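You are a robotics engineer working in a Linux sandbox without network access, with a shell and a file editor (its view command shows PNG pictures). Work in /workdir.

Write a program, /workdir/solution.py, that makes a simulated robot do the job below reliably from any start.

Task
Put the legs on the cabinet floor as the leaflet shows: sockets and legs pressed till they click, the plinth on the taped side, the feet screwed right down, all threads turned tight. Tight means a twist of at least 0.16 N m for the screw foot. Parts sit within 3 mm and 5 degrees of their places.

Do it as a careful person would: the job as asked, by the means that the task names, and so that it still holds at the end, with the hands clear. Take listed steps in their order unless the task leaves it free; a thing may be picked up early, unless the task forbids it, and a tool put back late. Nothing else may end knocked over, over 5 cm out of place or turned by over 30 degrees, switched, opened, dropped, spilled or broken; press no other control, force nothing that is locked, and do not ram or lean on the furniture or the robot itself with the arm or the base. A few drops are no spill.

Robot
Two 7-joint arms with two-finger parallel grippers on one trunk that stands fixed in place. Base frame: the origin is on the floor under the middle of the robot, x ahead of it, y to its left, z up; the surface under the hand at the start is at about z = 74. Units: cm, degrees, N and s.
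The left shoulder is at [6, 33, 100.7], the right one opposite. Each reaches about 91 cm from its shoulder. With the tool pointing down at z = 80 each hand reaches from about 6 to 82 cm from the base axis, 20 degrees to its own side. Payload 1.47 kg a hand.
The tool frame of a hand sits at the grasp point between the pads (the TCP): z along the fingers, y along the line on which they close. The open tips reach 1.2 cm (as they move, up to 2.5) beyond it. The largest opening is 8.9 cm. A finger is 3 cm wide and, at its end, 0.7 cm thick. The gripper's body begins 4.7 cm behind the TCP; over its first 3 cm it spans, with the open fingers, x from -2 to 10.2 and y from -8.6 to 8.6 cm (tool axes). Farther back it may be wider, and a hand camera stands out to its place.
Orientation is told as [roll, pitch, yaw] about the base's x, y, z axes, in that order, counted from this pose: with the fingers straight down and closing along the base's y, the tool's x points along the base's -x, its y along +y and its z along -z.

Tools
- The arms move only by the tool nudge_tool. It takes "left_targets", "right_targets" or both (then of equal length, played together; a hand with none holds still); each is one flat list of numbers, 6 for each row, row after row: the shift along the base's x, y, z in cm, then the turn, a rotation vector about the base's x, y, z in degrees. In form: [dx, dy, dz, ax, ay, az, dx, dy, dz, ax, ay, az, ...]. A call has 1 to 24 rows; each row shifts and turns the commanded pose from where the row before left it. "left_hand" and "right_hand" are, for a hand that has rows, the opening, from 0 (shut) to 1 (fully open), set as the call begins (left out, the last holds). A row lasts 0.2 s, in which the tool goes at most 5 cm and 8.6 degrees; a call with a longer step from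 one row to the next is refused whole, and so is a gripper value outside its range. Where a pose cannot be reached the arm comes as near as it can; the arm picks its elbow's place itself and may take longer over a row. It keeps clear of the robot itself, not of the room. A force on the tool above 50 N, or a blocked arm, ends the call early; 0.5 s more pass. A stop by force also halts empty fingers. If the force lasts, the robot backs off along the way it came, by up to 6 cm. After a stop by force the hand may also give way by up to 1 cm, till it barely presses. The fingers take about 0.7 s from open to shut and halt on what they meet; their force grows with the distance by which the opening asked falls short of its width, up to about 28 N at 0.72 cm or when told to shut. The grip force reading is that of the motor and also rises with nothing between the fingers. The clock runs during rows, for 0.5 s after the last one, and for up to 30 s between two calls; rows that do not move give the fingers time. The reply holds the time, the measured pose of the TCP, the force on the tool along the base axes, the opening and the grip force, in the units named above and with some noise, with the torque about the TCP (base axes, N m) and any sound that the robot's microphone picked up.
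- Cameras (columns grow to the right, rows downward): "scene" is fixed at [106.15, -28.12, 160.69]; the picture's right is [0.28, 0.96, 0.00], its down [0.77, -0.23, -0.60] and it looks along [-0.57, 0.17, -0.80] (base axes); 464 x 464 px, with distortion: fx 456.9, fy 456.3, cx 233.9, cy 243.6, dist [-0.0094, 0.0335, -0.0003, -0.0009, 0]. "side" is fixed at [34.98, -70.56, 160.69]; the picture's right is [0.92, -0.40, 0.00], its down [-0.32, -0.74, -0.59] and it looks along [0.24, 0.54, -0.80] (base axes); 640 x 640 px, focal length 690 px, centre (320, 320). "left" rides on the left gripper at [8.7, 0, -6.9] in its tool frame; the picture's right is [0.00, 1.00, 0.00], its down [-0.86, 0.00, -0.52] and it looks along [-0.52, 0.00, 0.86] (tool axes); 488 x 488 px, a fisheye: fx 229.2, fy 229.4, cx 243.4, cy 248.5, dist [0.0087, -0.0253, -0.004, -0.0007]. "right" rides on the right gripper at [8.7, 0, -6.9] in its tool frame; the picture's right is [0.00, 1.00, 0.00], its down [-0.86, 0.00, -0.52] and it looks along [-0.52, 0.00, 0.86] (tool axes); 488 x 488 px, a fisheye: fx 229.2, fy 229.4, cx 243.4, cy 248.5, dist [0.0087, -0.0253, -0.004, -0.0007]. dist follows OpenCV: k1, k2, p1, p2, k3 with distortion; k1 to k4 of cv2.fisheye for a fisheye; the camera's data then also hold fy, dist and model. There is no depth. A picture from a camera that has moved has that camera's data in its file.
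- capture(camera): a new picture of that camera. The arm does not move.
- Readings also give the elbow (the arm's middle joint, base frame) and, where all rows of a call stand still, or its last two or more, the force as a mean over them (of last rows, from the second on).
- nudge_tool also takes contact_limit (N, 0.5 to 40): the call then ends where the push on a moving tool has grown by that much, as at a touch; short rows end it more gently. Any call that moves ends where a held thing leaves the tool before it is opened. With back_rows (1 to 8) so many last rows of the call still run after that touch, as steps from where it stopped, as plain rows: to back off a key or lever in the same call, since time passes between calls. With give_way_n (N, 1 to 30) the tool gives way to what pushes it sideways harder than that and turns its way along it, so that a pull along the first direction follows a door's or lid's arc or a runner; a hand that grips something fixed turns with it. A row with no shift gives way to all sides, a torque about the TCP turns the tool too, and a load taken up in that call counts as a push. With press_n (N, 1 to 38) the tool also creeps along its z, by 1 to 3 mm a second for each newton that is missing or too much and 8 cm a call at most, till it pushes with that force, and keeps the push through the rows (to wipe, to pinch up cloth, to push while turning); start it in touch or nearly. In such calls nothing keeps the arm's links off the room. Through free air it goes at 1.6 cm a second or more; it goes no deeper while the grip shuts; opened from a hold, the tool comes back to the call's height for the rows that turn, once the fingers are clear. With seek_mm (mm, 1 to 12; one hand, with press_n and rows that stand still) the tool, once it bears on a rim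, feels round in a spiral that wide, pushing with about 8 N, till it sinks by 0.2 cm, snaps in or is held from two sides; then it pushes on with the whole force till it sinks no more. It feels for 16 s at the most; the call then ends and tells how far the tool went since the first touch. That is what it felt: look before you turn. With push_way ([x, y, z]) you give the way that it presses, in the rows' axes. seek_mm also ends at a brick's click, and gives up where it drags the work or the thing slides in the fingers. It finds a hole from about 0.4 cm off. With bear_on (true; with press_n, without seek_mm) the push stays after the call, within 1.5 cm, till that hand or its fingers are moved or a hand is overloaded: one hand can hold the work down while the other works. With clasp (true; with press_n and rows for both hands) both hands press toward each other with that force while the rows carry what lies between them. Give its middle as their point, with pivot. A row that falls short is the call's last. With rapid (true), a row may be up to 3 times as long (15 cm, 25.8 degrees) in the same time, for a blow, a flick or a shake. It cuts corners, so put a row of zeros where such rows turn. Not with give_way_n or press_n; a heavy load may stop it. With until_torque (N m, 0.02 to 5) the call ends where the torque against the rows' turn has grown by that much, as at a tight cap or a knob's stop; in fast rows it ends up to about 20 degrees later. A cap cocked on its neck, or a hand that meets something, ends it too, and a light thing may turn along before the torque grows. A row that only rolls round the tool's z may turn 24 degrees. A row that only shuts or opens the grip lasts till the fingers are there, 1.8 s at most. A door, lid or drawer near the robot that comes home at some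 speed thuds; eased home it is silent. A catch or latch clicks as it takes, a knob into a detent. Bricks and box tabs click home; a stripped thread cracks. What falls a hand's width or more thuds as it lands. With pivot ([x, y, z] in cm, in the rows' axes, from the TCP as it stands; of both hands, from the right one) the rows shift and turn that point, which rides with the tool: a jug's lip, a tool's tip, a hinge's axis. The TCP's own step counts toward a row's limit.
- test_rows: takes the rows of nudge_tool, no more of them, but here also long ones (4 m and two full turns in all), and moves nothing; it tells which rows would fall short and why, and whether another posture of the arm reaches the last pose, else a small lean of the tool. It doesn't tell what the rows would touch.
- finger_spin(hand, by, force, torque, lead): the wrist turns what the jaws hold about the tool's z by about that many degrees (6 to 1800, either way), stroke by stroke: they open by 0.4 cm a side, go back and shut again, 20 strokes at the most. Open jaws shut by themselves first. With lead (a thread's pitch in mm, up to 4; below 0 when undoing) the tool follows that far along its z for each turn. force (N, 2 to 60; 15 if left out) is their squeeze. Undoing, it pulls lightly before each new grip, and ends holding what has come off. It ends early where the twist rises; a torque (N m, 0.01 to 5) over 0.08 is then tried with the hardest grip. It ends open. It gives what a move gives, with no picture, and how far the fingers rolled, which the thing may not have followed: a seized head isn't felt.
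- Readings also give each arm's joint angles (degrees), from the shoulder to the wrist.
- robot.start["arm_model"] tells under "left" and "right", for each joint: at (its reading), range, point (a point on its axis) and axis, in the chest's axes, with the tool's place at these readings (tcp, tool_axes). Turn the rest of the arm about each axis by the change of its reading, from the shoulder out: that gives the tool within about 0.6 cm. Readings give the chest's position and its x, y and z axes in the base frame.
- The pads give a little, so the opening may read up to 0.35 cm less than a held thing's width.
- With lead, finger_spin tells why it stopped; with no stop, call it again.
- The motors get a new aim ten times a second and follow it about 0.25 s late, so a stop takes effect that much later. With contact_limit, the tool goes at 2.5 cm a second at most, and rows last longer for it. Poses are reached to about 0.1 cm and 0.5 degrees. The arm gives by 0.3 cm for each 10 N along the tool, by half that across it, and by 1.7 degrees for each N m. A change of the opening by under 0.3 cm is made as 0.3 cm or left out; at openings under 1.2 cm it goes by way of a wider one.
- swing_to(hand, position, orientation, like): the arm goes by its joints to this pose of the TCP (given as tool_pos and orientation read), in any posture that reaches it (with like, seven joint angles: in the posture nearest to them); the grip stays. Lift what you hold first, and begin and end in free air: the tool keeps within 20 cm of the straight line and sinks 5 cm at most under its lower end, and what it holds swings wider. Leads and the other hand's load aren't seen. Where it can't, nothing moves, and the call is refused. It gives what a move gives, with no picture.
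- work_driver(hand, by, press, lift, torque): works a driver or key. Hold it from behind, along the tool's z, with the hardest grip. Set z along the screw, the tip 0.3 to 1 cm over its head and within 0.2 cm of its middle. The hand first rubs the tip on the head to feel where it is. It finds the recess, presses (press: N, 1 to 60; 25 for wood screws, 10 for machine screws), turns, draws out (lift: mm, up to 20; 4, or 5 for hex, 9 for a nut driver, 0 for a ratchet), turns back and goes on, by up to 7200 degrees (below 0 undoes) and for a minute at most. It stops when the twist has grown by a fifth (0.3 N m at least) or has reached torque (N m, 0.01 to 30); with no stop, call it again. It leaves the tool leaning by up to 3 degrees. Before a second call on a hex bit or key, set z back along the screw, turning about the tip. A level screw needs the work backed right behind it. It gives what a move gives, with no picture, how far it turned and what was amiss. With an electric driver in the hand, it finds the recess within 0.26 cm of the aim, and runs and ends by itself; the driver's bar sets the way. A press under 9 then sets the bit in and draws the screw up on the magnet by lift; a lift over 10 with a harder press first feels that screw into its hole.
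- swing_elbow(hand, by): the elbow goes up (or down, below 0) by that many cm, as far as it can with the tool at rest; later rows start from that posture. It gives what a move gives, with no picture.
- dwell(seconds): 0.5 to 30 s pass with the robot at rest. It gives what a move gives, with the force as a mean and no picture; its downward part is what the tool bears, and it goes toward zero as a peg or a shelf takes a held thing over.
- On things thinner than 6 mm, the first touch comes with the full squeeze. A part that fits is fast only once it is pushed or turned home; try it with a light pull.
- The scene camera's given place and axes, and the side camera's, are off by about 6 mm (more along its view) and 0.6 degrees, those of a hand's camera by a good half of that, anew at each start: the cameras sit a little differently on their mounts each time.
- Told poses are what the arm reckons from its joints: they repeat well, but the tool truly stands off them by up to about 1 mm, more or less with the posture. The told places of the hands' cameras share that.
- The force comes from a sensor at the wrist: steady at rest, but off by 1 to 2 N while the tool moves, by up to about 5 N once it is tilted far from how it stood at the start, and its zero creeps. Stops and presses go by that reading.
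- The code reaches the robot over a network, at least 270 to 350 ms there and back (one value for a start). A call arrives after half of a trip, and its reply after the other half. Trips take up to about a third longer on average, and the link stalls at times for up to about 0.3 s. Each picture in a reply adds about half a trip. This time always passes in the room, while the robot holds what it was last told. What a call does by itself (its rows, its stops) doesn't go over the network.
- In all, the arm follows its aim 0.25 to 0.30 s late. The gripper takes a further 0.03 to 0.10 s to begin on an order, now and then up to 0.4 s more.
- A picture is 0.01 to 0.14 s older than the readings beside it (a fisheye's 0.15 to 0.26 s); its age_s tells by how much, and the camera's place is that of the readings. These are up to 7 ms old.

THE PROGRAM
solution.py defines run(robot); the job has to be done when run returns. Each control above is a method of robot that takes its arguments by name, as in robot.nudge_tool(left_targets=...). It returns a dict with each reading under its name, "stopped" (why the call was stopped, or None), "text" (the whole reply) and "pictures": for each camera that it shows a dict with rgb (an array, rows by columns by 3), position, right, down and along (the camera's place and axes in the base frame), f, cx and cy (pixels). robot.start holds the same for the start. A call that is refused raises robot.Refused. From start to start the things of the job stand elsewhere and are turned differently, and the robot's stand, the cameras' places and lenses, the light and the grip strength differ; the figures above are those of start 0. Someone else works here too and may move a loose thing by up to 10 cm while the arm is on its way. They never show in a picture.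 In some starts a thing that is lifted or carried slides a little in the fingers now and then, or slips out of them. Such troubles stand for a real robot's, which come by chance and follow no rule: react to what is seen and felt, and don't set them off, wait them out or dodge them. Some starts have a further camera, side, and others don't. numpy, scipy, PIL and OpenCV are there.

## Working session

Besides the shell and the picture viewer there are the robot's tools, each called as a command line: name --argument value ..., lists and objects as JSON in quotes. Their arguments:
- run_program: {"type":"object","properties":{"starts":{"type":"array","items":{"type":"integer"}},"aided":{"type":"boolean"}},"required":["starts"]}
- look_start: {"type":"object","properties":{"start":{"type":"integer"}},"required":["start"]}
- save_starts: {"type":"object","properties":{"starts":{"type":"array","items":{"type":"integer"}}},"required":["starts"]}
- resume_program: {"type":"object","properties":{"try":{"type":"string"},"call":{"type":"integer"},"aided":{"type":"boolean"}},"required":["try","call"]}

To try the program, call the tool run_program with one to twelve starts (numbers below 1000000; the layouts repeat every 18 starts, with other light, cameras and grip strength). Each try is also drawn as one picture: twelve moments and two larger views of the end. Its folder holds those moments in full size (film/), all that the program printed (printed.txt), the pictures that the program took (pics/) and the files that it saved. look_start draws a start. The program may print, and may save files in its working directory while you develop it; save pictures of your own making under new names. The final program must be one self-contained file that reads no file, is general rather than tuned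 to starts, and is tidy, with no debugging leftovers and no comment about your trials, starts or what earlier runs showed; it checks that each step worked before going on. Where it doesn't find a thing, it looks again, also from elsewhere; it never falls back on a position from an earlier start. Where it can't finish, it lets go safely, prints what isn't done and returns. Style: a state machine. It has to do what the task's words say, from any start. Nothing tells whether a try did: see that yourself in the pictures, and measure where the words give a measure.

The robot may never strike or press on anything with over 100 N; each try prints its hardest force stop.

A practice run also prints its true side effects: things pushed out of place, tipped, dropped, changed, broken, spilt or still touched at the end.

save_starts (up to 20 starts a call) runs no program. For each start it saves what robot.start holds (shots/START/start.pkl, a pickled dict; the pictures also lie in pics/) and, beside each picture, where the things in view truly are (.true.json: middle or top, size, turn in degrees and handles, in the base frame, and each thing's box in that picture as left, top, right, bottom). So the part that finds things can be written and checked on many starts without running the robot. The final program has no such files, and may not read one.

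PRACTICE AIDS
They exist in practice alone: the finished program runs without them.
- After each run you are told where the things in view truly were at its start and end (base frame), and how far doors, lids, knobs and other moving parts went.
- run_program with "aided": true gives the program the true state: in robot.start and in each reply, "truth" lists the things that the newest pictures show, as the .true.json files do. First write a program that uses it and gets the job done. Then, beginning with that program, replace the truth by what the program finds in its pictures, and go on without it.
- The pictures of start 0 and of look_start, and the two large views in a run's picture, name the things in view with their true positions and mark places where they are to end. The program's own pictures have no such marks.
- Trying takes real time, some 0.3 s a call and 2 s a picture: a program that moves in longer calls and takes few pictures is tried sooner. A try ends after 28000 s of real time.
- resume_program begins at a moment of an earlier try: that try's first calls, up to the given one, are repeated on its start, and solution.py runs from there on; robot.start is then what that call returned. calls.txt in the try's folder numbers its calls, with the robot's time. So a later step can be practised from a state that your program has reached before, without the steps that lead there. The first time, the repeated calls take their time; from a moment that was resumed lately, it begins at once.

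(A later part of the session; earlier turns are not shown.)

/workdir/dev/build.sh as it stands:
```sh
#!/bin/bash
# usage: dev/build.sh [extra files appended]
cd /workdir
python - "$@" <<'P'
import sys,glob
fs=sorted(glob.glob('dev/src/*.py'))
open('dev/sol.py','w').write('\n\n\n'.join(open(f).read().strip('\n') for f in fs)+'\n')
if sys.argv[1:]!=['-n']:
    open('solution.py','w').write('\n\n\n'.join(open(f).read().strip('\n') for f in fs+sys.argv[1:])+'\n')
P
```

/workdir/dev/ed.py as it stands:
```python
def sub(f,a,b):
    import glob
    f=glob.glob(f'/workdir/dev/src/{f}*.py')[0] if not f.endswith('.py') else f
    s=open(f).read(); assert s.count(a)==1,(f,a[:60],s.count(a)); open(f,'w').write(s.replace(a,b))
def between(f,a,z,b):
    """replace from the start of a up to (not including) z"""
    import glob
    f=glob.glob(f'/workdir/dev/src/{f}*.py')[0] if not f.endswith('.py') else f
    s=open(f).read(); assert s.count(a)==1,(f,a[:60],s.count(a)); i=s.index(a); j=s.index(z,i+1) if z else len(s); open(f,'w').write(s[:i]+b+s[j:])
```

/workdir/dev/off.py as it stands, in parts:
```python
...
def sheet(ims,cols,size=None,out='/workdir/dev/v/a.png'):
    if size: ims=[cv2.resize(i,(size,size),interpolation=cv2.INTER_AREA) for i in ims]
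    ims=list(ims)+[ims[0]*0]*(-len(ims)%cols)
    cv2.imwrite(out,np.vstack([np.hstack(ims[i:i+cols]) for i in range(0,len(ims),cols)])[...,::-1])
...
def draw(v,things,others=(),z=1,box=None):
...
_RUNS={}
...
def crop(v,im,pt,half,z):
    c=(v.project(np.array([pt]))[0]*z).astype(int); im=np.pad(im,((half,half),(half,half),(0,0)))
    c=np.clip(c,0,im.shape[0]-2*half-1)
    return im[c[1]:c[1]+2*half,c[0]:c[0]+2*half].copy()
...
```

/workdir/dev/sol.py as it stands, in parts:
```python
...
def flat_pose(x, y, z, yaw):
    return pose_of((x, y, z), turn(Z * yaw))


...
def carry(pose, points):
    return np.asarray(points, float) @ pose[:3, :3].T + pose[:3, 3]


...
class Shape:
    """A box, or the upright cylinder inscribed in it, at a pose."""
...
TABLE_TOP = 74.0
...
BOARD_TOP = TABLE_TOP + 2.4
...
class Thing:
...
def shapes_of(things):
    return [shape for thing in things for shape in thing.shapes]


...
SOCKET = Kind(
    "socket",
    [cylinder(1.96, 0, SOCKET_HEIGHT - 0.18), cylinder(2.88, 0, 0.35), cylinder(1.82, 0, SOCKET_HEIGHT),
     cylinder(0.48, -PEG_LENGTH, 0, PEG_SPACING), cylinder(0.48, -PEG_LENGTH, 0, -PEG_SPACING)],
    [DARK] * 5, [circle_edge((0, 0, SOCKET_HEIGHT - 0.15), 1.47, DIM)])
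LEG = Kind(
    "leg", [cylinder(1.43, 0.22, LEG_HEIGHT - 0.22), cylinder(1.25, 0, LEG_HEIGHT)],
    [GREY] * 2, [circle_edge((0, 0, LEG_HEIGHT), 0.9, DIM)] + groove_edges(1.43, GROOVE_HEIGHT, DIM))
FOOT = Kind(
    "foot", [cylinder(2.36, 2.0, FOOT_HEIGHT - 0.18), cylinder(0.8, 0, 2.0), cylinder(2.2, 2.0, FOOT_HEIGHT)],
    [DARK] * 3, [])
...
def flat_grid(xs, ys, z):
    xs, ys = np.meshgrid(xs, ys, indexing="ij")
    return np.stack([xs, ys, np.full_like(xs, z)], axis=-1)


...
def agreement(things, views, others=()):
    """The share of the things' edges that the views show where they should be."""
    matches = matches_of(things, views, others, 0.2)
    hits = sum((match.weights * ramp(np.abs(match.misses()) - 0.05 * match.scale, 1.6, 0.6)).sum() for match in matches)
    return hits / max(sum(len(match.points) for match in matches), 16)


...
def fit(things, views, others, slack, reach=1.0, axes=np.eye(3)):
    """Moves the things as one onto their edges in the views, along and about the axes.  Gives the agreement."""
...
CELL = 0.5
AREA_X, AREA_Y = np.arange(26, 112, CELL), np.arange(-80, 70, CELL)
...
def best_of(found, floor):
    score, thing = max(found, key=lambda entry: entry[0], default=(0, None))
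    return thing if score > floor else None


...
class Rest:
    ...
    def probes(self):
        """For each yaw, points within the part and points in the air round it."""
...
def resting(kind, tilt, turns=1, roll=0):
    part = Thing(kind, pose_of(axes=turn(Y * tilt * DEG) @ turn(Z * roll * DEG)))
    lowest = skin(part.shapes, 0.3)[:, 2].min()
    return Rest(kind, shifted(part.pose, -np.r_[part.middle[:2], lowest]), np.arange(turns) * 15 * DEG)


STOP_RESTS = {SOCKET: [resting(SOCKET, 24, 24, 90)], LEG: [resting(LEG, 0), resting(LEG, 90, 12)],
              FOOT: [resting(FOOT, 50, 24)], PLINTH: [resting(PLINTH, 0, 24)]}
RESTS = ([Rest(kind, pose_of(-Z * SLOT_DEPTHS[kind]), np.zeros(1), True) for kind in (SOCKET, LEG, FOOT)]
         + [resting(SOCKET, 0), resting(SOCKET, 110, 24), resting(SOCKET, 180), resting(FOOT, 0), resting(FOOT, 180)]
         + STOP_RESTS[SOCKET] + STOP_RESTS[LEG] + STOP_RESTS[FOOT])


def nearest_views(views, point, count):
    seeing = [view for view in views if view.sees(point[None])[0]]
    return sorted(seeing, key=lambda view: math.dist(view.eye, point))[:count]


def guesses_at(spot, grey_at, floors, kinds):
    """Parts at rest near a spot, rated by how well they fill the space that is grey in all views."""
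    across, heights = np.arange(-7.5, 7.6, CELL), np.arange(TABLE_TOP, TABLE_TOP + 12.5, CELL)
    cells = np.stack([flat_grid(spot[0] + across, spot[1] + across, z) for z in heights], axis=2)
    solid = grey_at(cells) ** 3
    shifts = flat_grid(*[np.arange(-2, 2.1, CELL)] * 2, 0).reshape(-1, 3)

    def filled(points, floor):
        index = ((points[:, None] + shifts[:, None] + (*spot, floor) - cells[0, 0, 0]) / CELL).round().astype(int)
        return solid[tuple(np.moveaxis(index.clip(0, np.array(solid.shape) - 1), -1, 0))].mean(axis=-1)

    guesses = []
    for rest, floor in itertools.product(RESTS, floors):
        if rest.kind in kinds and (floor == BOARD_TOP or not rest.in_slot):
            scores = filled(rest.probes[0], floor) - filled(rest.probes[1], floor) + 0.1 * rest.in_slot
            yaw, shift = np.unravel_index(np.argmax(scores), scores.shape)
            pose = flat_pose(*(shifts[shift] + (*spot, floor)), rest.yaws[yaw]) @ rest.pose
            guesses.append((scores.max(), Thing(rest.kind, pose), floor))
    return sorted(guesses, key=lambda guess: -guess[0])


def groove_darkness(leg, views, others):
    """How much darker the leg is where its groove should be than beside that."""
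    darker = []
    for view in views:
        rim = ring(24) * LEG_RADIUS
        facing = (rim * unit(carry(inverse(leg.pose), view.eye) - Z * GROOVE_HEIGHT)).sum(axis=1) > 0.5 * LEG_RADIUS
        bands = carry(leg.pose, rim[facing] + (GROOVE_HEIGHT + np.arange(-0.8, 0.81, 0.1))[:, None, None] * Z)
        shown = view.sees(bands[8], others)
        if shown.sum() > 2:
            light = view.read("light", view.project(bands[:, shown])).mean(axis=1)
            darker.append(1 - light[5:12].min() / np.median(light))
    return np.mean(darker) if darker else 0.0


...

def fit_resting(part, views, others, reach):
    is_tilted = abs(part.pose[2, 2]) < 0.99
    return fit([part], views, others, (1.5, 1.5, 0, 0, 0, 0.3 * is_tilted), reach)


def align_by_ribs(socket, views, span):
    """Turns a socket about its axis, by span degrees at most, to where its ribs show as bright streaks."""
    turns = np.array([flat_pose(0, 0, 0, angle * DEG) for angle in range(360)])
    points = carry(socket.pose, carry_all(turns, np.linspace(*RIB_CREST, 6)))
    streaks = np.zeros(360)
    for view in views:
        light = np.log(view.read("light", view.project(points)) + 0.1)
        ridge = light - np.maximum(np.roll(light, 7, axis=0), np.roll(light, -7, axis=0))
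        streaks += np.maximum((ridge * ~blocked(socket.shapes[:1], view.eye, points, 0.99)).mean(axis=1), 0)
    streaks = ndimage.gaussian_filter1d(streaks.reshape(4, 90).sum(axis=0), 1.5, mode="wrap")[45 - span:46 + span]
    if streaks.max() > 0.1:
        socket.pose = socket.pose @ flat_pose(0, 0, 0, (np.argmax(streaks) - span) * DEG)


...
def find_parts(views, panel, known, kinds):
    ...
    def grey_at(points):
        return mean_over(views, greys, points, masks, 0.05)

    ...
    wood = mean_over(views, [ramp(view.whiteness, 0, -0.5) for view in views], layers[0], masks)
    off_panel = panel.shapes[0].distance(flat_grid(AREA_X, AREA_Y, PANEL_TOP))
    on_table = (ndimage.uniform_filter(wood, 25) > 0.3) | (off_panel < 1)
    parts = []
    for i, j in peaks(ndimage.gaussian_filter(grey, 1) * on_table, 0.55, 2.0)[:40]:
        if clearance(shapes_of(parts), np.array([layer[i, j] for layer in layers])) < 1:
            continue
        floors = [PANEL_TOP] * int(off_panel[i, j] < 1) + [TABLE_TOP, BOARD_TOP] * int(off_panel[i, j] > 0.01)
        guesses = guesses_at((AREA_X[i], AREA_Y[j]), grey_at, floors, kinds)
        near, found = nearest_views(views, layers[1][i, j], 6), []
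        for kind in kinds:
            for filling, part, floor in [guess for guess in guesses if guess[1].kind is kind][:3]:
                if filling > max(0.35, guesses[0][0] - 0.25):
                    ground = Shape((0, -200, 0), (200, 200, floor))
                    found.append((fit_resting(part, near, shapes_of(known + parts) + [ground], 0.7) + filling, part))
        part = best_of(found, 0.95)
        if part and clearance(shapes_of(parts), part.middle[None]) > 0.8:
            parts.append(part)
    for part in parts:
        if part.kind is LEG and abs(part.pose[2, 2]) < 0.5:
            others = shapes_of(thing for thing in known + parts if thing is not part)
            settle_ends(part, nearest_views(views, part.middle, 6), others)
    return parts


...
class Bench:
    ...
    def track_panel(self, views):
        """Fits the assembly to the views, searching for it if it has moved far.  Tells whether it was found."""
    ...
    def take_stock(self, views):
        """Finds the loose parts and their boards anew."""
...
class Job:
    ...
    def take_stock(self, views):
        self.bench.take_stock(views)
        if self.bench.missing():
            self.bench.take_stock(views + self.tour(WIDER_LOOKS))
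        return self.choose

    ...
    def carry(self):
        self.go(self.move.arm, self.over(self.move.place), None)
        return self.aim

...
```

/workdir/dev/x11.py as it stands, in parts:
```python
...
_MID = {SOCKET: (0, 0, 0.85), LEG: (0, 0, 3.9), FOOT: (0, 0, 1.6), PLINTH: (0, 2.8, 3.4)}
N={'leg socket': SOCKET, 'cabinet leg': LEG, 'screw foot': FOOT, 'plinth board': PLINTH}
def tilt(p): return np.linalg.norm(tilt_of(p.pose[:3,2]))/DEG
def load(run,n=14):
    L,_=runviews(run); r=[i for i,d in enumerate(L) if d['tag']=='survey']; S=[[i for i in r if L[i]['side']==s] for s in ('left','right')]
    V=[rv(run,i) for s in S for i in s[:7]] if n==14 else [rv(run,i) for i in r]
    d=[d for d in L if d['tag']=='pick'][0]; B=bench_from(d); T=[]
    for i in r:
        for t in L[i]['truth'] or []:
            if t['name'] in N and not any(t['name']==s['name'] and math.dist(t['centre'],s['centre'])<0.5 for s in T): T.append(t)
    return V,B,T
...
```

View /workdir/dev/v/a.png

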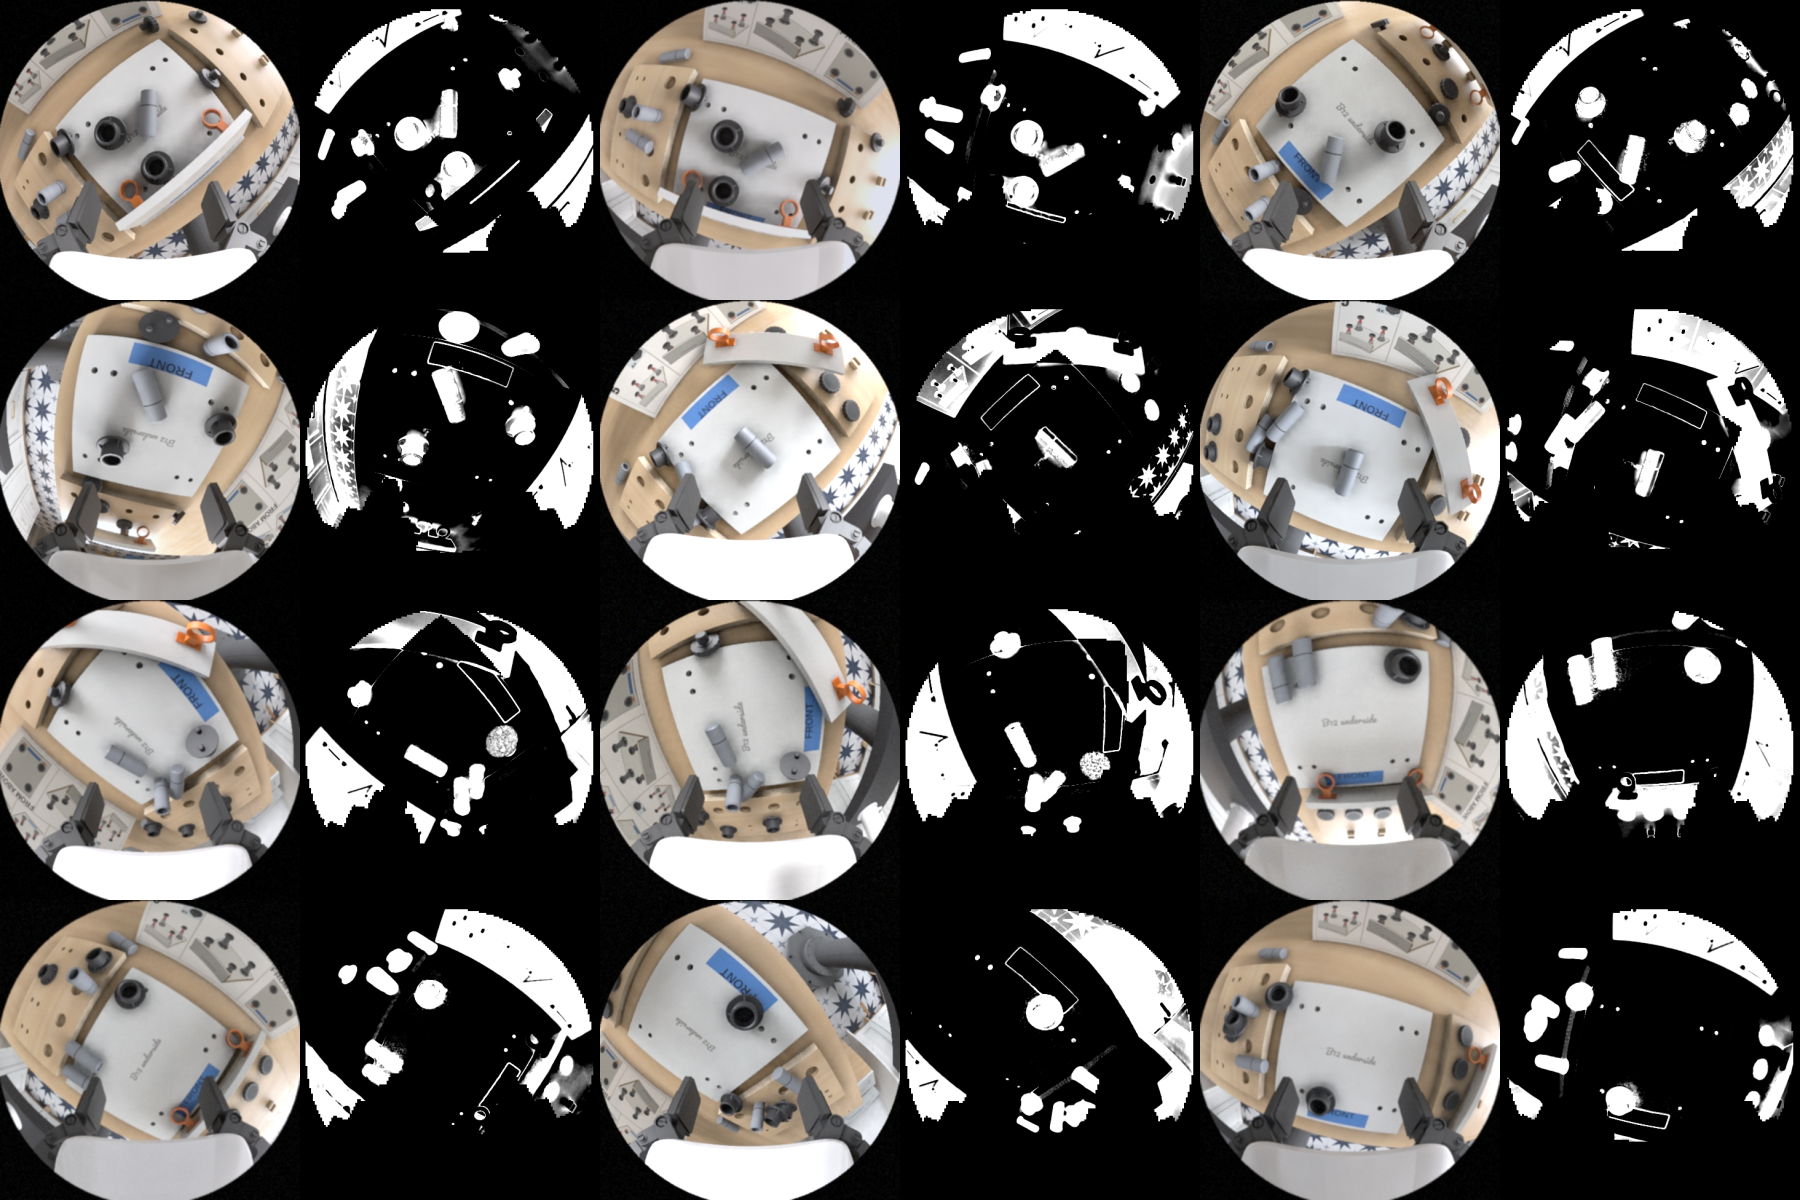

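```bash
cd /workdir/dev; python - <<'E'
from ed import *
sub('40','''         + STOP_RESTS[SOCKET] + STOP_RESTS[LEG] + STOP_RESTS[FOOT])
''','''         + STOP_RESTS[SOCKET] + STOP_RESTS[LEG] + STOP_RESTS[FOOT])
LEANING = [resting(kind, tilt, 24, 90 * (kind is SOCKET)) for kind, tilts in (
    (SOCKET, (45, 70, 145)), (LEG, (20, 45, 70)), (FOOT, (22, 90, 120, 150))) for tilt in tilts]
''')
between('40','def guesses_at(','def groove_darkness','''def guesses_at(spot, grey_at, rests, floors):
    """Parts in these rests near a spot, rated by how well they fill the space that is grey in all views."""
    across, heights = np.arange(-7.5, 7.6, CELL), np.arange(TABLE_TOP, TABLE_TOP + 12.5, CELL)
    cells = np.stack([flat_grid(spot[0] + across, spot[1] + across, z) for z in heights], axis=2)
    solid = grey_at(cells) ** 3
    shifts = flat_grid(*[np.arange(-2, 2.1, CELL)] * 2, 0).reshape(-1, 3)

    def filled(points, floor):
        index = ((points[:, None] + shifts[:, None] + (*spot, floor) - cells[0, 0, 0]) / CELL).round().astype(int)
        return solid[tuple(np.moveaxis(index.clip(0, np.array(solid.shape) - 1), -1, 0))].mean(axis=-1)

    guesses = []
    for rest, floor in itertools.product(rests, floors):
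        if floor == BOARD_TOP or not rest.in_slot:
            scores = filled(rest.probes[0], floor) - filled(rest.probes[1], floor) + 0.1 * rest.in_slot
            yaw, shift = np.unravel_index(np.argmax(scores), scores.shape)
            pose = flat_pose(*(shifts[shift] + (*spot, floor)), rest.yaws[yaw]) @ rest.pose
            guesses.append((scores.max(), rest, pose, floor))
    return sorted(guesses, key=lambda guess: -guess[0])


def fitted_guesses(guesses, count, views, others, is_free):
    """The likeliest guesses of each kind, fitted to the views, each with its score and its agreement."""
    found = []
    for kind in (SOCKET, LEG, FOOT):
        for filling, _, pose, floor in [guess for guess in guesses if guess[1].kind is kind][:count]:
            if filling > max(0.35, guesses[0][0] - 0.25):
                part, ground = Thing(kind, pose), Shape((0, -200, 0), (200, 200, floor))
                slack = (1.5, 1.5, 1, 0.3, 0.3, 0.3) if is_free else (1.5, 1.5, 0, 0, 0, 0.3 * (abs(pose[2, 2]) < 0.99))
                agreed = fit([part], views, others + [ground], slack, 0.7)
                found.append((agreed, filling, part))
    return found


''')
between('40','def fit_resting(','def align_by_ribs','')
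between('40','        guesses = guesses_at((AREA_X[i]','        if part and clearance','''        spot, near, others = (AREA_X[i], AREA_Y[j]), nearest_views(views, layers[1][i, j], 6), shapes_of(known + parts)
        rests, leaning = ([rest for rest in rests if rest.kind in kinds] for rests in (RESTS, LEANING))
        found = fitted_guesses(guesses_at(spot, grey_at, rests, floors), 3, near, others, False)
        part = best_of([(a + f, p) for a, f, p in found], 0.95)
        HOOK(locals())
''')
E
./build.sh -n; cat > x14.py <<'E'
from x11 import *
import sol
from x11 import _MID
def desc(a,f,p):
    c=carry(p.pose,_MID[p.kind]); t=min((t for t in T if N[t['name']] is p.kind),key=lambda t:math.dist(t['centre'],c))
    return '%s a%.2f f%.2f t%.0f e%.1f'%(p.kind.name[0],a,f,tilt(p),math.dist(t['centre'],c))
def hook(l):
    found=sorted(l['found'],key=lambda e:-e[0]-e[1]); t=min(T,key=lambda t:math.dist(t['centre'][:2],l['spot']))
    s='%5.1f %5.1f %-6s t%-3d d%.1f | '%(*l['spot'],N[t['name']].name,t['tilt'],math.dist(t['centre'][:2],l['spot']))+(desc(*found[0]) if found else '-')
    if not found or found[0][0]<0.88:
        t0=time.time(); g=guesses_at(l['spot'],l['grey_at'],l['rests']+l['leaning'],np.arange(74,79.1,1.0)); g=[x for i,x in enumerate(g) if all(x[1] is not y[1] for y in g[:i])]
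        t1=time.time(); f2=sorted(fitted_guesses(g,6,l['near'],l['others'],True),key=lambda e:-e[0]-0.5*e[1])
        s+=' || '+' / '.join(desc(*e) for e in f2[:3])+' %.0f+%.0fs'%(t1-t0,time.time()-t1)
    print(s,flush=True)
sol.HOOK=hook
for s in sys.argv[1:]:
    V,B,T=load('016_start'+s,22); print('start',s); B.track_panel(V); B.take_stock(V); off._RUNS.clear()
E
(python x14.py 0 3 > v/o1.txt 2>&1 & python x14.py 6 13 16 > v/o2.txt 2>&1; wait); cat v/o1.txt v/o2.txt
```

```text
start 0
 52.5  19.0 socket t0   d0.4 | s a0.96 f0.74 t0 e0.1
 45.0  19.0 socket t0   d0.4 | s a0.95 f0.73 t0 e0.2
 45.5 -36.5 foot   t0   d0.3 | f a0.99 f0.72 t0 e0.1
 96.0  31.5 leg    t90  d26.8 | f a0.37 f0.37 t50 e72.4 || l a0.36 f0.38 t44 e25.2 / l a0.36 f0.36 t70 e25.7 / f a0.36 f0.36 t10 e72.6 2+0s
 75.0  47.5 leg    t90  d32.8 | l a0.35 f0.36 t90 e32.1 || l a0.37 f0.37 t87 e31.9 / f a0.30 f0.41 t57 e82.7 / l a0.32 f0.37 t41 e31.7 2+0s
 67.5 -35.5 foot   t9   d0.7 | f a0.46 f0.59 t0 e0.2 || f a0.60 f0.53 t170 e1.9 / f a0.53 f0.49 t10 e0.2 / f a0.46 f0.56 t40 e0.6 2+2s
 50.5   1.0 socket t113 d0.3 | s a0.44 f0.59 t110 e0.2 || s a0.43 f0.59 t113 e0.2 / f a0.36 f0.62 t144 e37.0 / f a0.37 f0.59 t25 e37.0 2+2s
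 52.5  49.5 socket t0   d30.2 | - || f a0.08 f0.36 t90 e88.8 2+0s
 56.5   1.5 leg    t71  d1.8 | l a0.45 f0.43 t90 e1.1 || l a0.85 f0.63 t71 e0.2 / l a0.87 f0.59 t71 e0.2 / l a0.87 f0.47 t70 e0.2 2+2s
 66.0  -1.5 socket t43  d0.4 | f a0.33 f0.70 t50 e34.2 || s a0.87 f0.60 t43 e0.2 / s a0.85 f0.55 t41 e0.2 / f a0.46 f0.70 t126 e35.2 2+2s
 74.5  13.5 leg    t90  d1.3 | l a0.69 f0.78 t90 e0.2 || l a0.91 f0.68 t88 e0.2 / l a0.68 f0.78 t91 e0.2 / f a0.35 f0.68 t130 e49.4 2+1s
 34.5  42.0 socket t0   d25.1 | l a0.18 f0.37 t0 e43.9 || l a0.15 f0.38 t24 e43.0 / f a0.11 f0.36 t47 e79.4 / l a0.09 f0.42 t44 e43.7 2+0s
 89.5 -73.0 foot   t9   d42.8 | - ||  2+0s
 47.5 -74.0 foot   t0   d37.9 | f a0.36 f0.44 t50 e38.3 || f a0.34 f0.47 t142 e38.5 / s a0.36 f0.44 t113 e75.5 / f a0.32 f0.50 t55 e37.5 2+1s
 34.0  19.0 socket t0   d11.3 | - ||  2+0s
 68.5 -30.5 plinth t80  d3.6 | f a0.21 f0.52 t0 e6.3 || f a0.25 f0.51 t81 e6.4 / f a0.25 f0.50 t175 e7.0 / f a0.23 f0.51 t33 e6.8 2+2s
 88.0  46.5 leg    t90  d34.3 | f a0.49 f0.35 t0 e86.3 ||  2+0s
111.5  -7.5 leg    t90  d42.6 | - ||  2+0s
 34.0  23.5 socket t0   d12.1 | - ||  2+0s
111.5  24.0 leg    t90  d37.6 | - ||  2+0s
 56.5  -1.5 leg    t89  d2.4 | l a0.60 f0.56 t90 e0.1 || l a0.59 f0.54 t90 e0.1 / l a0.60 f0.52 t90 e0.1 / l a0.35 f0.46 t47 e3.2 2+2s
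111.5  20.5 leg    t90  d36.9 | - ||  2+0s
 42.0 -73.0 foot   t0   d37.0 | f a0.32 f0.45 t50 e37.7 || f a0.35 f0.46 t50 e37.8 / l a0.32 f0.46 t20 e57.7 / s a0.35 f0.38 t112 e75.6 2+1s
 54.5 -15.5 leg    t90  d0.9 | l a0.59 f0.58 t90 e0.1 || l a0.84 f0.54 t89 e0.1 / l a0.60 f0.57 t91 e0.1 / l a0.47 f0.45 t71 e0.2 2+2s
 35.0 -51.5 foot   t0   d18.5 | - ||  2+0s
 35.0 -57.0 foot   t0   d23.3 | - ||  2+0s
111.5   5.0 leg    t90  d37.7 | - ||  2+0s
 62.5 -74.0 foot   t5   d37.8 | - || s a0.41 f0.35 t74 e71.6 / f a0.38 f0.35 t83 e38.7 2+0s
 94.0  40.0 leg    t90  d31.6 | - || f a0.26 f0.39 t143 e83.7 / l a0.26 f0.36 t65 e34.2 2+0s
 52.5 -36.0 foot   t0   d0.4 | f a0.73 f0.48 t0 e0.1 || f a0.73 f0.45 t175 e1.9 / f a0.73 f0.44 t2 e0.1 / f a0.71 f0.45 t5 e0.2 2+1s
 60.0 -36.5 foot   t5   d0.3 | - || s a0.06 f0.35 t36 e34.2 2+0s
 54.5 -74.0 foot   t0   d37.7 | f a0.22 f0.37 t50 e37.0 || f a0.24 f0.35 t48 e37.4 / l a0.20 f0.38 t24 e56.5 2+0s
 66.0 -73.5 foot   t9   d37.3 | - ||  2+0s
 35.0 -63.5 foot   t0   d29.2 | - ||  2+0s
101.0 -68.5 foot   t9   d46.5 | - ||  2+0s
 35.0 -39.5 foot   t0   d10.9 | - ||  2+0s
 68.5 -73.0 foot   t9   d36.8 | - ||  2+0s
 34.0  -5.5 socket t113 d17.8 | - ||  2+0s
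 96.0 -69.0 foot   t9   d43.4 | - ||  2+0s
101.5 -57.5 foot   t9   d40.0 | - ||  2+0s
start 3
 39.5 -17.0 plinth t34  d15.5 | f a0.21 f0.36 t0 e25.8 || f a0.21 f0.35 t103 e23.8 2+0s
 39.5 -36.0 foot   t149 d24.4 | - ||  2+0s
 40.0 -44.5 foot   t149 d27.7 | - ||  2+0s
 39.5 -26.5 plinth t34  d20.0 | - ||  2+0s
 65.5  19.5 socket t0   d0.4 | s a0.96 f0.78 t0 e0.2
 40.5 -53.0 foot   t149 d32.9 | - ||  2+0s
 41.0 -62.5 foot   t149 d40.1 | - ||  2+0s
 39.0  27.0 leg    t89  d25.6 | - ||  2+0s
 40.0   6.0 leg    t89  d19.9 | - ||  2+0s
 40.5  42.0 socket t0   d33.5 | - ||  2+0s
 65.5  -7.0 socket t0   d0.4 | s a0.85 f0.65 t0 e0.2 || s a0.86 f0.62 t1 e0.2 / s a0.64 f0.70 t119 e0.9 / s a0.66 f0.65 t141 e1.0 2+2s
 75.0  48.0 socket t0   d30.3 | l a0.20 f0.48 t0 e35.6 || f a0.24 f0.51 t65 e74.1 / s a0.25 f0.45 t153 e30.3 / l a0.21 f0.46 t18 e36.1 2+1s
 63.5 -74.0 foot   t180 d36.7 | - ||  2+0s
 77.5 -40.0 foot   t180 d0.4 | f a0.98 f0.67 t0 e1.7
100.5  32.5 leg    t90  d29.1 | - || f a0.38 f0.38 t81 e61.9 / l a0.37 f0.35 t50 e27.5 / l a0.32 f0.41 t74 e27.8 2+0s
 82.5  47.0 socket t0   d32.7 | - || s a0.19 f0.38 t58 e34.0 2+0s
 89.5  47.0 leg    t90  d36.2 | f a0.12 f0.35 t0 e75.9 || s a0.13 f0.35 t58 e35.6 2+0s
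 59.0 -73.5 foot   t180 d38.2 | - ||  2+0s
 80.0  11.5 leg    t90  d0.7 | l a0.92 f0.80 t90 e0.1
 63.0 -28.5 foot   t149 d0.4 | f a0.25 f0.72 t50 e1.1 || f a0.41 f0.76 t159 e0.3 / f a0.40 f0.64 t19 e1.0 / f a0.35 f0.72 t31 e0.7 2+1s
 51.5 -73.0 foot   t180 d41.8 | - ||  2+0s
 71.0   2.0 socket t35  d0.5 | f a0.41 f0.80 t0 e30.6 || s a0.76 f0.64 t35 e0.2 / s a0.77 f0.61 t35 e0.2 / s a0.62 f0.56 t173 e0.4 2+2s
 57.0  -9.5 socket t24  d0.6 | s a0.79 f0.52 t24 e0.2 || s a0.80 f0.58 t24 e0.1 / s a0.80 f0.54 t24 e0.1 / s a0.70 f0.48 t174 e1.2 2+2s
 99.5  42.0 leg    t90  d35.9 | - ||  2+0s
 63.0 -12.5 leg    t90  d2.2 | l a0.71 f0.67 t90 e0.1 || l a0.72 f0.65 t89 e0.1 / l a0.50 f0.60 t91 e0.1 / f a0.21 f0.60 t87 e14.9 2+2s
 59.5  12.5 leg    t89  d1.2 | l a0.91 f0.83 t90 e0.0
 40.0  20.0 leg    t89  d21.1 | - ||  2+0s
 77.0 -73.0 foot   t180 d33.1 | - ||  2+0s
 65.0   8.5 leg    t0   d0.2 | l a0.96 f0.95 t0 e0.1
 80.5 -28.0 foot   t90  d0.8 | f a0.40 f0.54 t50 e1.1 || f a0.91 f0.72 t89 e0.2 / f a0.52 f0.51 t8 e1.1 / f a0.45 f0.62 t121 e1.2 2+1s
101.5 -69.0 foot   t180 d38.0 | - ||  2+0s
 59.5  50.5 socket t0   d31.7 | - ||  2+0s
 54.5  50.0 socket t0   d32.5 | - ||  2+0s
110.0 -69.0 foot   t180 d43.9 | - ||  2+0s
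105.0 -49.5 foot   t180 d29.5 | - ||  2+0s
105.5  21.5 leg    t90  d27.5 | - ||  2+0s
100.5  22.0 leg    t90  d23.0 | - || f a0.14 f0.35 t18 e52.8 2+0s
 89.5 -71.5 foot   t180 d33.9 | - ||  2+0s
 47.0  47.0 socket t0   d33.1 | - ||  2+0s
111.5 -44.0 foot   t180 d34.6 | - ||  2+0s
start 6
 74.5  10.5 socket t5   d0.8 | s a0.76 f0.73 t0 e0.3 || s a0.87 f0.71 t5 e0.1 / s a0.86 f0.66 t5 e0.1 / l a0.55 f0.69 t90 e0.2 3+2s
 53.5  14.5 socket t0   d0.1 | s a0.89 f0.71 t0 e0.1
 34.5 -46.5 foot   t0   d14.6 | - ||  2+0s
 67.5  19.5 socket t0   d0.1 | s a0.95 f0.74 t0 e0.1
 34.5 -39.0 foot   t0   d11.0 | - ||  2+0s
 35.0 -54.0 foot   t0   d20.1 | - ||  2+0s
 35.0 -58.0 foot   t0   d23.7 | - ||  2+0s
 68.0  48.0 socket t0   d28.6 | f a0.15 f0.58 t0 e77.1 || s a0.33 f0.51 t59 e27.7 / f a0.30 f0.53 t132 e76.9 / s a0.30 f0.50 t107 e28.0 2+1s
 55.5 -74.5 foot   t49  d30.4 | - ||  2+0s
 35.0  43.0 socket t0   d34.1 | - || f a0.15 f0.37 t92 e74.6 2+0s
 49.5 -74.0 foot   t49  d35.8 | - ||  2+0s
 35.5 -66.0 foot   t0   d30.9 | - ||  2+0s
 96.0  32.5 leg    t90  d28.5 | - || f a0.35 f0.40 t87 e70.3 / l a0.33 f0.36 t9 e27.7 / l a0.29 f0.36 t43 e28.0 2+0s
 69.0 -74.0 foot   t49  d18.4 | - ||  2+0s
 92.5 -74.0 foot   t49  d14.7 | - || s a0.26 f0.39 t147 e82.0 2+0s
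 90.0 -74.0 foot   t49  d13.3 | - ||  2+0s
 59.0   0.0 leg    t90  d1.4 | l a0.76 f0.64 t90 e0.1 || l a0.77 f0.63 t89 e0.1 / l a0.74 f0.48 t1 e0.1 / l a0.56 f0.56 t88 e0.2 2+2s
 85.0  47.0 socket t0   d32.6 | f a0.13 f0.38 t0 e81.1 ||  2+0s
 34.0  24.0 socket t0   d21.7 | - ||  2+0s
 78.0  47.0 socket t0   d29.5 | - ||  2+0s
 60.5 -28.0 foot   t149 d0.9 | f a0.49 f0.69 t180 e0.9 || f a0.54 f0.63 t170 e0.8 / f a0.47 f0.75 t18 e1.2 / f a0.45 f0.74 t152 e0.1 2+1s
 34.5   6.5 socket t113 d18.6 | - ||  2+0s
 83.0 -63.0 foot   t49  d0.6 | f a0.63 f0.66 t50 e0.5 || f a0.79 f0.66 t44 e0.3 / f a0.72 f0.59 t162 e1.4 / f a0.59 f0.70 t93 e0.8 2+1s
 83.0 -73.5 foot   t49  d11.0 | - ||  2+0s
 94.5  41.0 leg    t90  d34.3 | - ||  2+0s
111.5 -64.0 foot   t49  d28.1 | - ||  2+0s
 61.0  -9.5 leg    t90  d1.6 | l a0.84 f0.82 t90 e0.1 || l a0.85 f0.84 t90 e0.1 / l a0.85 f0.75 t89 e0.1 / f a0.34 f0.67 t44 e19.5 2+1s
 34.5  -9.0 socket t113 d14.6 | - ||  2+0s
111.5  24.0 leg    t90  d37.3 | - ||  2+0s
 34.0  -4.0 socket t113 d14.8 | - ||  2+0s
 34.0   1.0 socket t113 d16.1 | - ||  2+0s
 45.5 -37.0 foot   t0   d0.4 | f a0.76 f0.61 t0 e0.1 || f a0.76 f0.48 t1 e0.1 / f a0.75 f0.50 t0 e0.1 / f a0.66 f0.52 t154 e1.8 2+2s
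 53.5 -35.0 foot   t5   d1.2 | f a0.18 f0.47 t50 e1.9 || f a0.30 f0.49 t39 e2.7 / l a0.31 f0.42 t97 e24.5 / f a0.27 f0.49 t138 e3.7 2+2s
 48.5  -5.0 socket t113 d0.5 | s a0.81 f0.55 t110 e0.1 || s a0.92 f0.53 t113 e0.1 / s a0.59 f0.48 t131 e0.4 / f a0.44 f0.61 t39 e26.6 2+2s
 80.5 -73.0 foot   t49  d10.9 | - ||  2+0s
 55.0  50.5 socket t0   d33.6 | - ||  2+0s
111.5 -49.5 foot   t49  d31.0 | - ||  2+0s
109.5 -46.0 foot   t49  d30.9 | - ||  2+0s
 98.0  21.0 leg    t90  d23.6 | - || f a0.21 f0.39 t2 e60.6 / f a0.18 f0.38 t11 e61.3 / f a0.17 f0.37 t115 e61.0 2+0s
 51.0  50.0 socket t0   d34.8 | - ||  2+0s
start 13
 67.5  17.5 socket t17  d0.2 | s a0.56 f0.69 t24 e0.5 || s a0.80 f0.74 t17 e0.1 / s a0.79 f0.72 t16 e0.1 / s a0.79 f0.62 t16 e0.1 2+2s
 64.5   8.0 socket t0   d0.2 | s a0.90 f0.70 t0 e0.1
 60.5  29.5 socket t0   d0.2 | s a0.90 f0.76 t0 e0.1
 35.0  51.5 socket t24  d28.6 | - ||  2+0s
 62.0 -25.0 foot   t0   d0.3 | f a0.98 f0.78 t0 e0.1
 54.5 -24.5 foot   t0   d0.3 | f a1.00 f0.77 t0 e0.1
 69.5 -25.5 foot   t0   d0.2 | f a0.98 f0.77 t0 e0.1
 34.5  17.5 socket t24  d5.4 | - ||  2+0s
 64.5  58.0 socket t0   d28.8 | f a0.07 f0.59 t0 e83.2 || s a0.18 f0.49 t135 e28.4 / s a0.15 f0.53 t104 e28.2 / s a0.17 f0.48 t59 e28.1 2+1s
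 47.0 -24.5 foot   t0   d0.2 | f a1.00 f0.76 t0 e0.1
 33.5  38.0 socket t24  d15.1 | - ||  2+0s
 97.0  41.5 leg    t90  d32.7 | - ||  2+0s
 50.0 -63.5 foot   t0   d39.0 | - ||  2+0s
 72.5  58.0 socket t0   d30.8 | f a0.12 f0.41 t0 e83.4 || s a0.27 f0.39 t114 e30.4 / s a0.21 f0.37 t57 e29.2 / f a0.17 f0.37 t124 e83.4 2+0s
 35.5 -46.0 foot   t0   d24.6 | - ||  2+0s
 46.0   8.0 leg    t90  d0.1 | l a0.67 f0.80 t90 e0.0 || l a0.72 f0.82 t88 e0.1 / l a0.71 f0.68 t87 e0.1 / f a0.26 f0.58 t49 e34.5 2+1s
 50.0   8.5 leg    t89  d1.1 | l a0.50 f0.76 t90 e0.1 || l a0.53 f0.77 t97 e0.2 / l a0.50 f0.66 t91 e0.1 / l a0.31 f0.54 t58 e0.4 2+1s
 35.5 -52.0 foot   t0   d30.0 | - ||  2+0s
 98.5  35.5 leg    t90  d29.7 | - ||  2+0s
 34.5   1.5 leg    t90  d13.2 | - || f a0.23 f0.36 t89 e27.2 2+0s
 82.0  57.0 socket t0   d34.8 | - ||  2+0s
 75.0  18.5 leg    t90  d1.1 | l a0.82 f0.77 t90 e0.1 || l a0.84 f0.77 t91 e0.1 / l a0.56 f0.68 t69 e1.1 / l a0.49 f0.58 t55 e2.1 2+2s
 95.0  53.5 leg    t90  d41.3 | - ||  2+0s
 35.0 -40.0 foot   t0   d19.8 | - ||  2+0s
 62.0 -64.0 foot   t0   d38.7 | - ||  2+0s
 35.0 -32.0 foot   t0   d14.4 | - ||  2+0s
 35.0 -26.0 foot   t0   d12.3 | - ||  2+0s
 72.5  69.5 socket t0   d41.7 | l a0.25 f0.41 t90 e51.9 || l a0.33 f0.45 t88 e51.1 / l a0.29 f0.48 t53 e50.6 / l a0.30 f0.44 t34 e50.4 2+0s
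 56.5 -63.5 foot   t0   d38.6 | - || l a0.23 f0.37 t16 e72.4 2+0s
 85.0  56.5 socket t0   d36.3 | - ||  2+0s
 69.0 -64.0 foot   t0   d38.3 | - ||  2+0s
 34.5  -5.0 leg    t90  d17.4 | - ||  2+0s
 35.0 -20.5 foot   t0   d12.8 | - ||  2+0s
 35.0 -15.5 foot   t0   d15.1 | f a0.21 f0.36 t50 e15.3 ||  2+0s
111.5  25.5 leg    t90  d37.5 | - ||  2+0s
111.5  21.5 leg    t90  d36.8 | - ||  2+0s
111.5 -45.0 foot   t0   d46.2 | - ||  2+0s
111.5 -48.5 foot   t0   d47.8 | - ||  2+0s
111.5 -52.5 foot   t0   d49.8 | - ||  2+0s
 36.5 -57.5 foot   t0   d34.8 | - ||  2+0s
start 16
 61.5   6.5 socket t23  d1.2 | s a0.58 f0.60 t24 e0.1 || s a0.66 f0.64 t37 e0.1 / s a0.50 f0.61 t145 e0.5 / l a0.49 f0.59 t79 e3.3 2+1s
 52.0 -15.0 socket t0   d0.2 | s a0.75 f0.75 t0 e0.1 || s a0.76 f0.73 t2 e0.1 / s a0.75 f0.72 t2 e0.1 / s a0.63 f0.70 t167 e1.1 2+1s
 69.0  -2.5 socket t23  d0.2 | f a0.41 f0.79 t0 e39.8 || s a0.85 f0.69 t25 e0.1 / s a0.83 f0.71 t25 e0.1 / s a0.82 f0.71 t25 e0.2 2+1s
 55.5 -80.0 plinth t30  d35.0 | - ||  2+0s
 58.5 -80.0 plinth t30  d34.8 | - ||  2+0s
 74.0 -80.0 plinth t30  d37.8 | - ||  2+0s
 84.5 -80.0 foot   t0   d40.3 | - ||  2+0s
 39.5  37.0 leg    t90  d28.0 | - || f a0.18 f0.37 t92 e79.4 / l a0.15 f0.38 t49 e39.2 / f a0.16 f0.36 t53 e81.6 2+0s
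 72.5 -42.0 foot   t0   d0.4 | f a0.94 f0.76 t0 e0.2
 40.0 -70.0 foot   t0   d28.2 | - ||  2+0s
 75.0  43.0 leg    t90  d37.6 | s a0.25 f0.42 t110 e37.2 || l a0.40 f0.41 t50 e36.8 / l a0.34 f0.41 t96 e37.1 / f a0.28 f0.48 t94 e82.8 2+1s
100.0  28.0 leg    t90  d29.9 | - || f a0.36 f0.35 t90 e71.4 / s a0.22 f0.36 t148 e43.9 2+0s
 38.5  16.5 leg    t90  d15.2 | - ||  2+0s
 95.5 -79.5 foot   t0   d44.4 | - || l a0.31 f0.39 t94 e89.0 / s a0.22 f0.39 t139 e78.4 2+0s
 39.0  -1.5 leg    t89  d16.1 | l a0.20 f0.36 t0 e15.0 || f a0.26 f0.37 t90 e45.1 2+0s
 80.0   6.0 leg    t90  d0.3 | l a0.87 f0.79 t90 e0.2 || l a0.91 f0.79 t91 e0.2 / l a0.59 f0.67 t82 e0.2 / f a0.35 f0.69 t46 e48.7 2+1s
100.0  38.5 leg    t90  d38.4 | - ||  2+0s
 89.5  42.0 leg    t90  d37.5 | - ||  2+0s
 39.5 -61.5 foot   t0   d20.7 | - || f a0.26 f0.35 t83 e19.3 2+0s
 40.0 -52.5 foot   t0   d13.4 | - ||  2+0s
 39.0  -9.0 socket t0   d14.4 | - ||  2+0s
 39.0  19.5 leg    t90  d16.4 | - ||  2+0s
 39.0   3.5 leg    t89  d16.1 | - ||  2+0s
 94.5  41.5 leg    t90  d38.6 | - ||  2+0s
 65.0 -42.0 foot   t0   d0.4 | f a0.88 f0.69 t0 e0.1 || f a0.91 f0.61 t178 e1.7 / f a0.86 f0.67 t13 e0.2 / f a0.87 f0.62 t3 e0.1 2+2s
 39.5 -31.5 foot   t0   d16.2 | - || f a0.34 f0.37 t51 e16.5 2+0s
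 40.0 -37.0 foot   t0   d12.1 | - ||  2+0s
 55.0  -1.0 leg    t89  d1.7 | l a0.91 f0.83 t90 e0.1
 39.5 -16.0 socket t0   d12.5 | - ||  2+0s
 39.5 -19.5 socket t0   d13.2 | - ||  2+0s
 39.5 -27.5 socket t0   d17.5 | - ||  2+0s
 41.0 -46.5 foot   t0   d9.5 | - ||  2+0s
111.5 -61.5 foot   t0   d44.0 | - ||  2+0s
 57.5 -43.0 foot   t0   d0.1 | f a0.62 f0.47 t0 e0.2 || f a0.61 f0.47 t172 e1.9 / f a0.62 f0.42 t3 e0.1 / f a0.60 f0.41 t3 e0.1 2+1s
111.5 -74.0 foot   t0   d50.9 | - ||  2+0s
 40.0  27.0 leg    t90  d21.0 | - ||  2+0s
 50.5  43.5 socket t23  d37.4 | - ||  2+0s
 56.5  44.5 socket t23  d37.2 | - ||  2+0s
110.5 -54.0 foot   t0   d40.2 | - ||  2+0s
111.5  19.0 leg    t90  d34.1 | - ||  2+0s
```

```bash
cd /workdir/dev; diff -rq src keep/src_015
cat > x15.py <<'E'
from x11 import *
ims=[]
for s,pts in (('3',[(77.1,-39.9,78),(62.8,-28.8,76.6),(80.5,-27.2,76.4)]),('6',[(60.7,-28.9,76.6),(83.4,-62.5,75.6)]),('0',[(50.7,0.8,76.4)])):
    V,B,T=load('016_start'+s,22)
    for p in pts:
        for v in nearest_views(V,np.array(p),8): ims.append(crop(v,draw(v,[],z=2),p,90,2))
    off._RUNS.clear()
sheet(ims,8)
E
python x15.py
```

```text
Files src/30_camera.py and keep/src_015/30_camera.py differ
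Files src/40_finding.py and keep/src_015/40_finding.py differ
```

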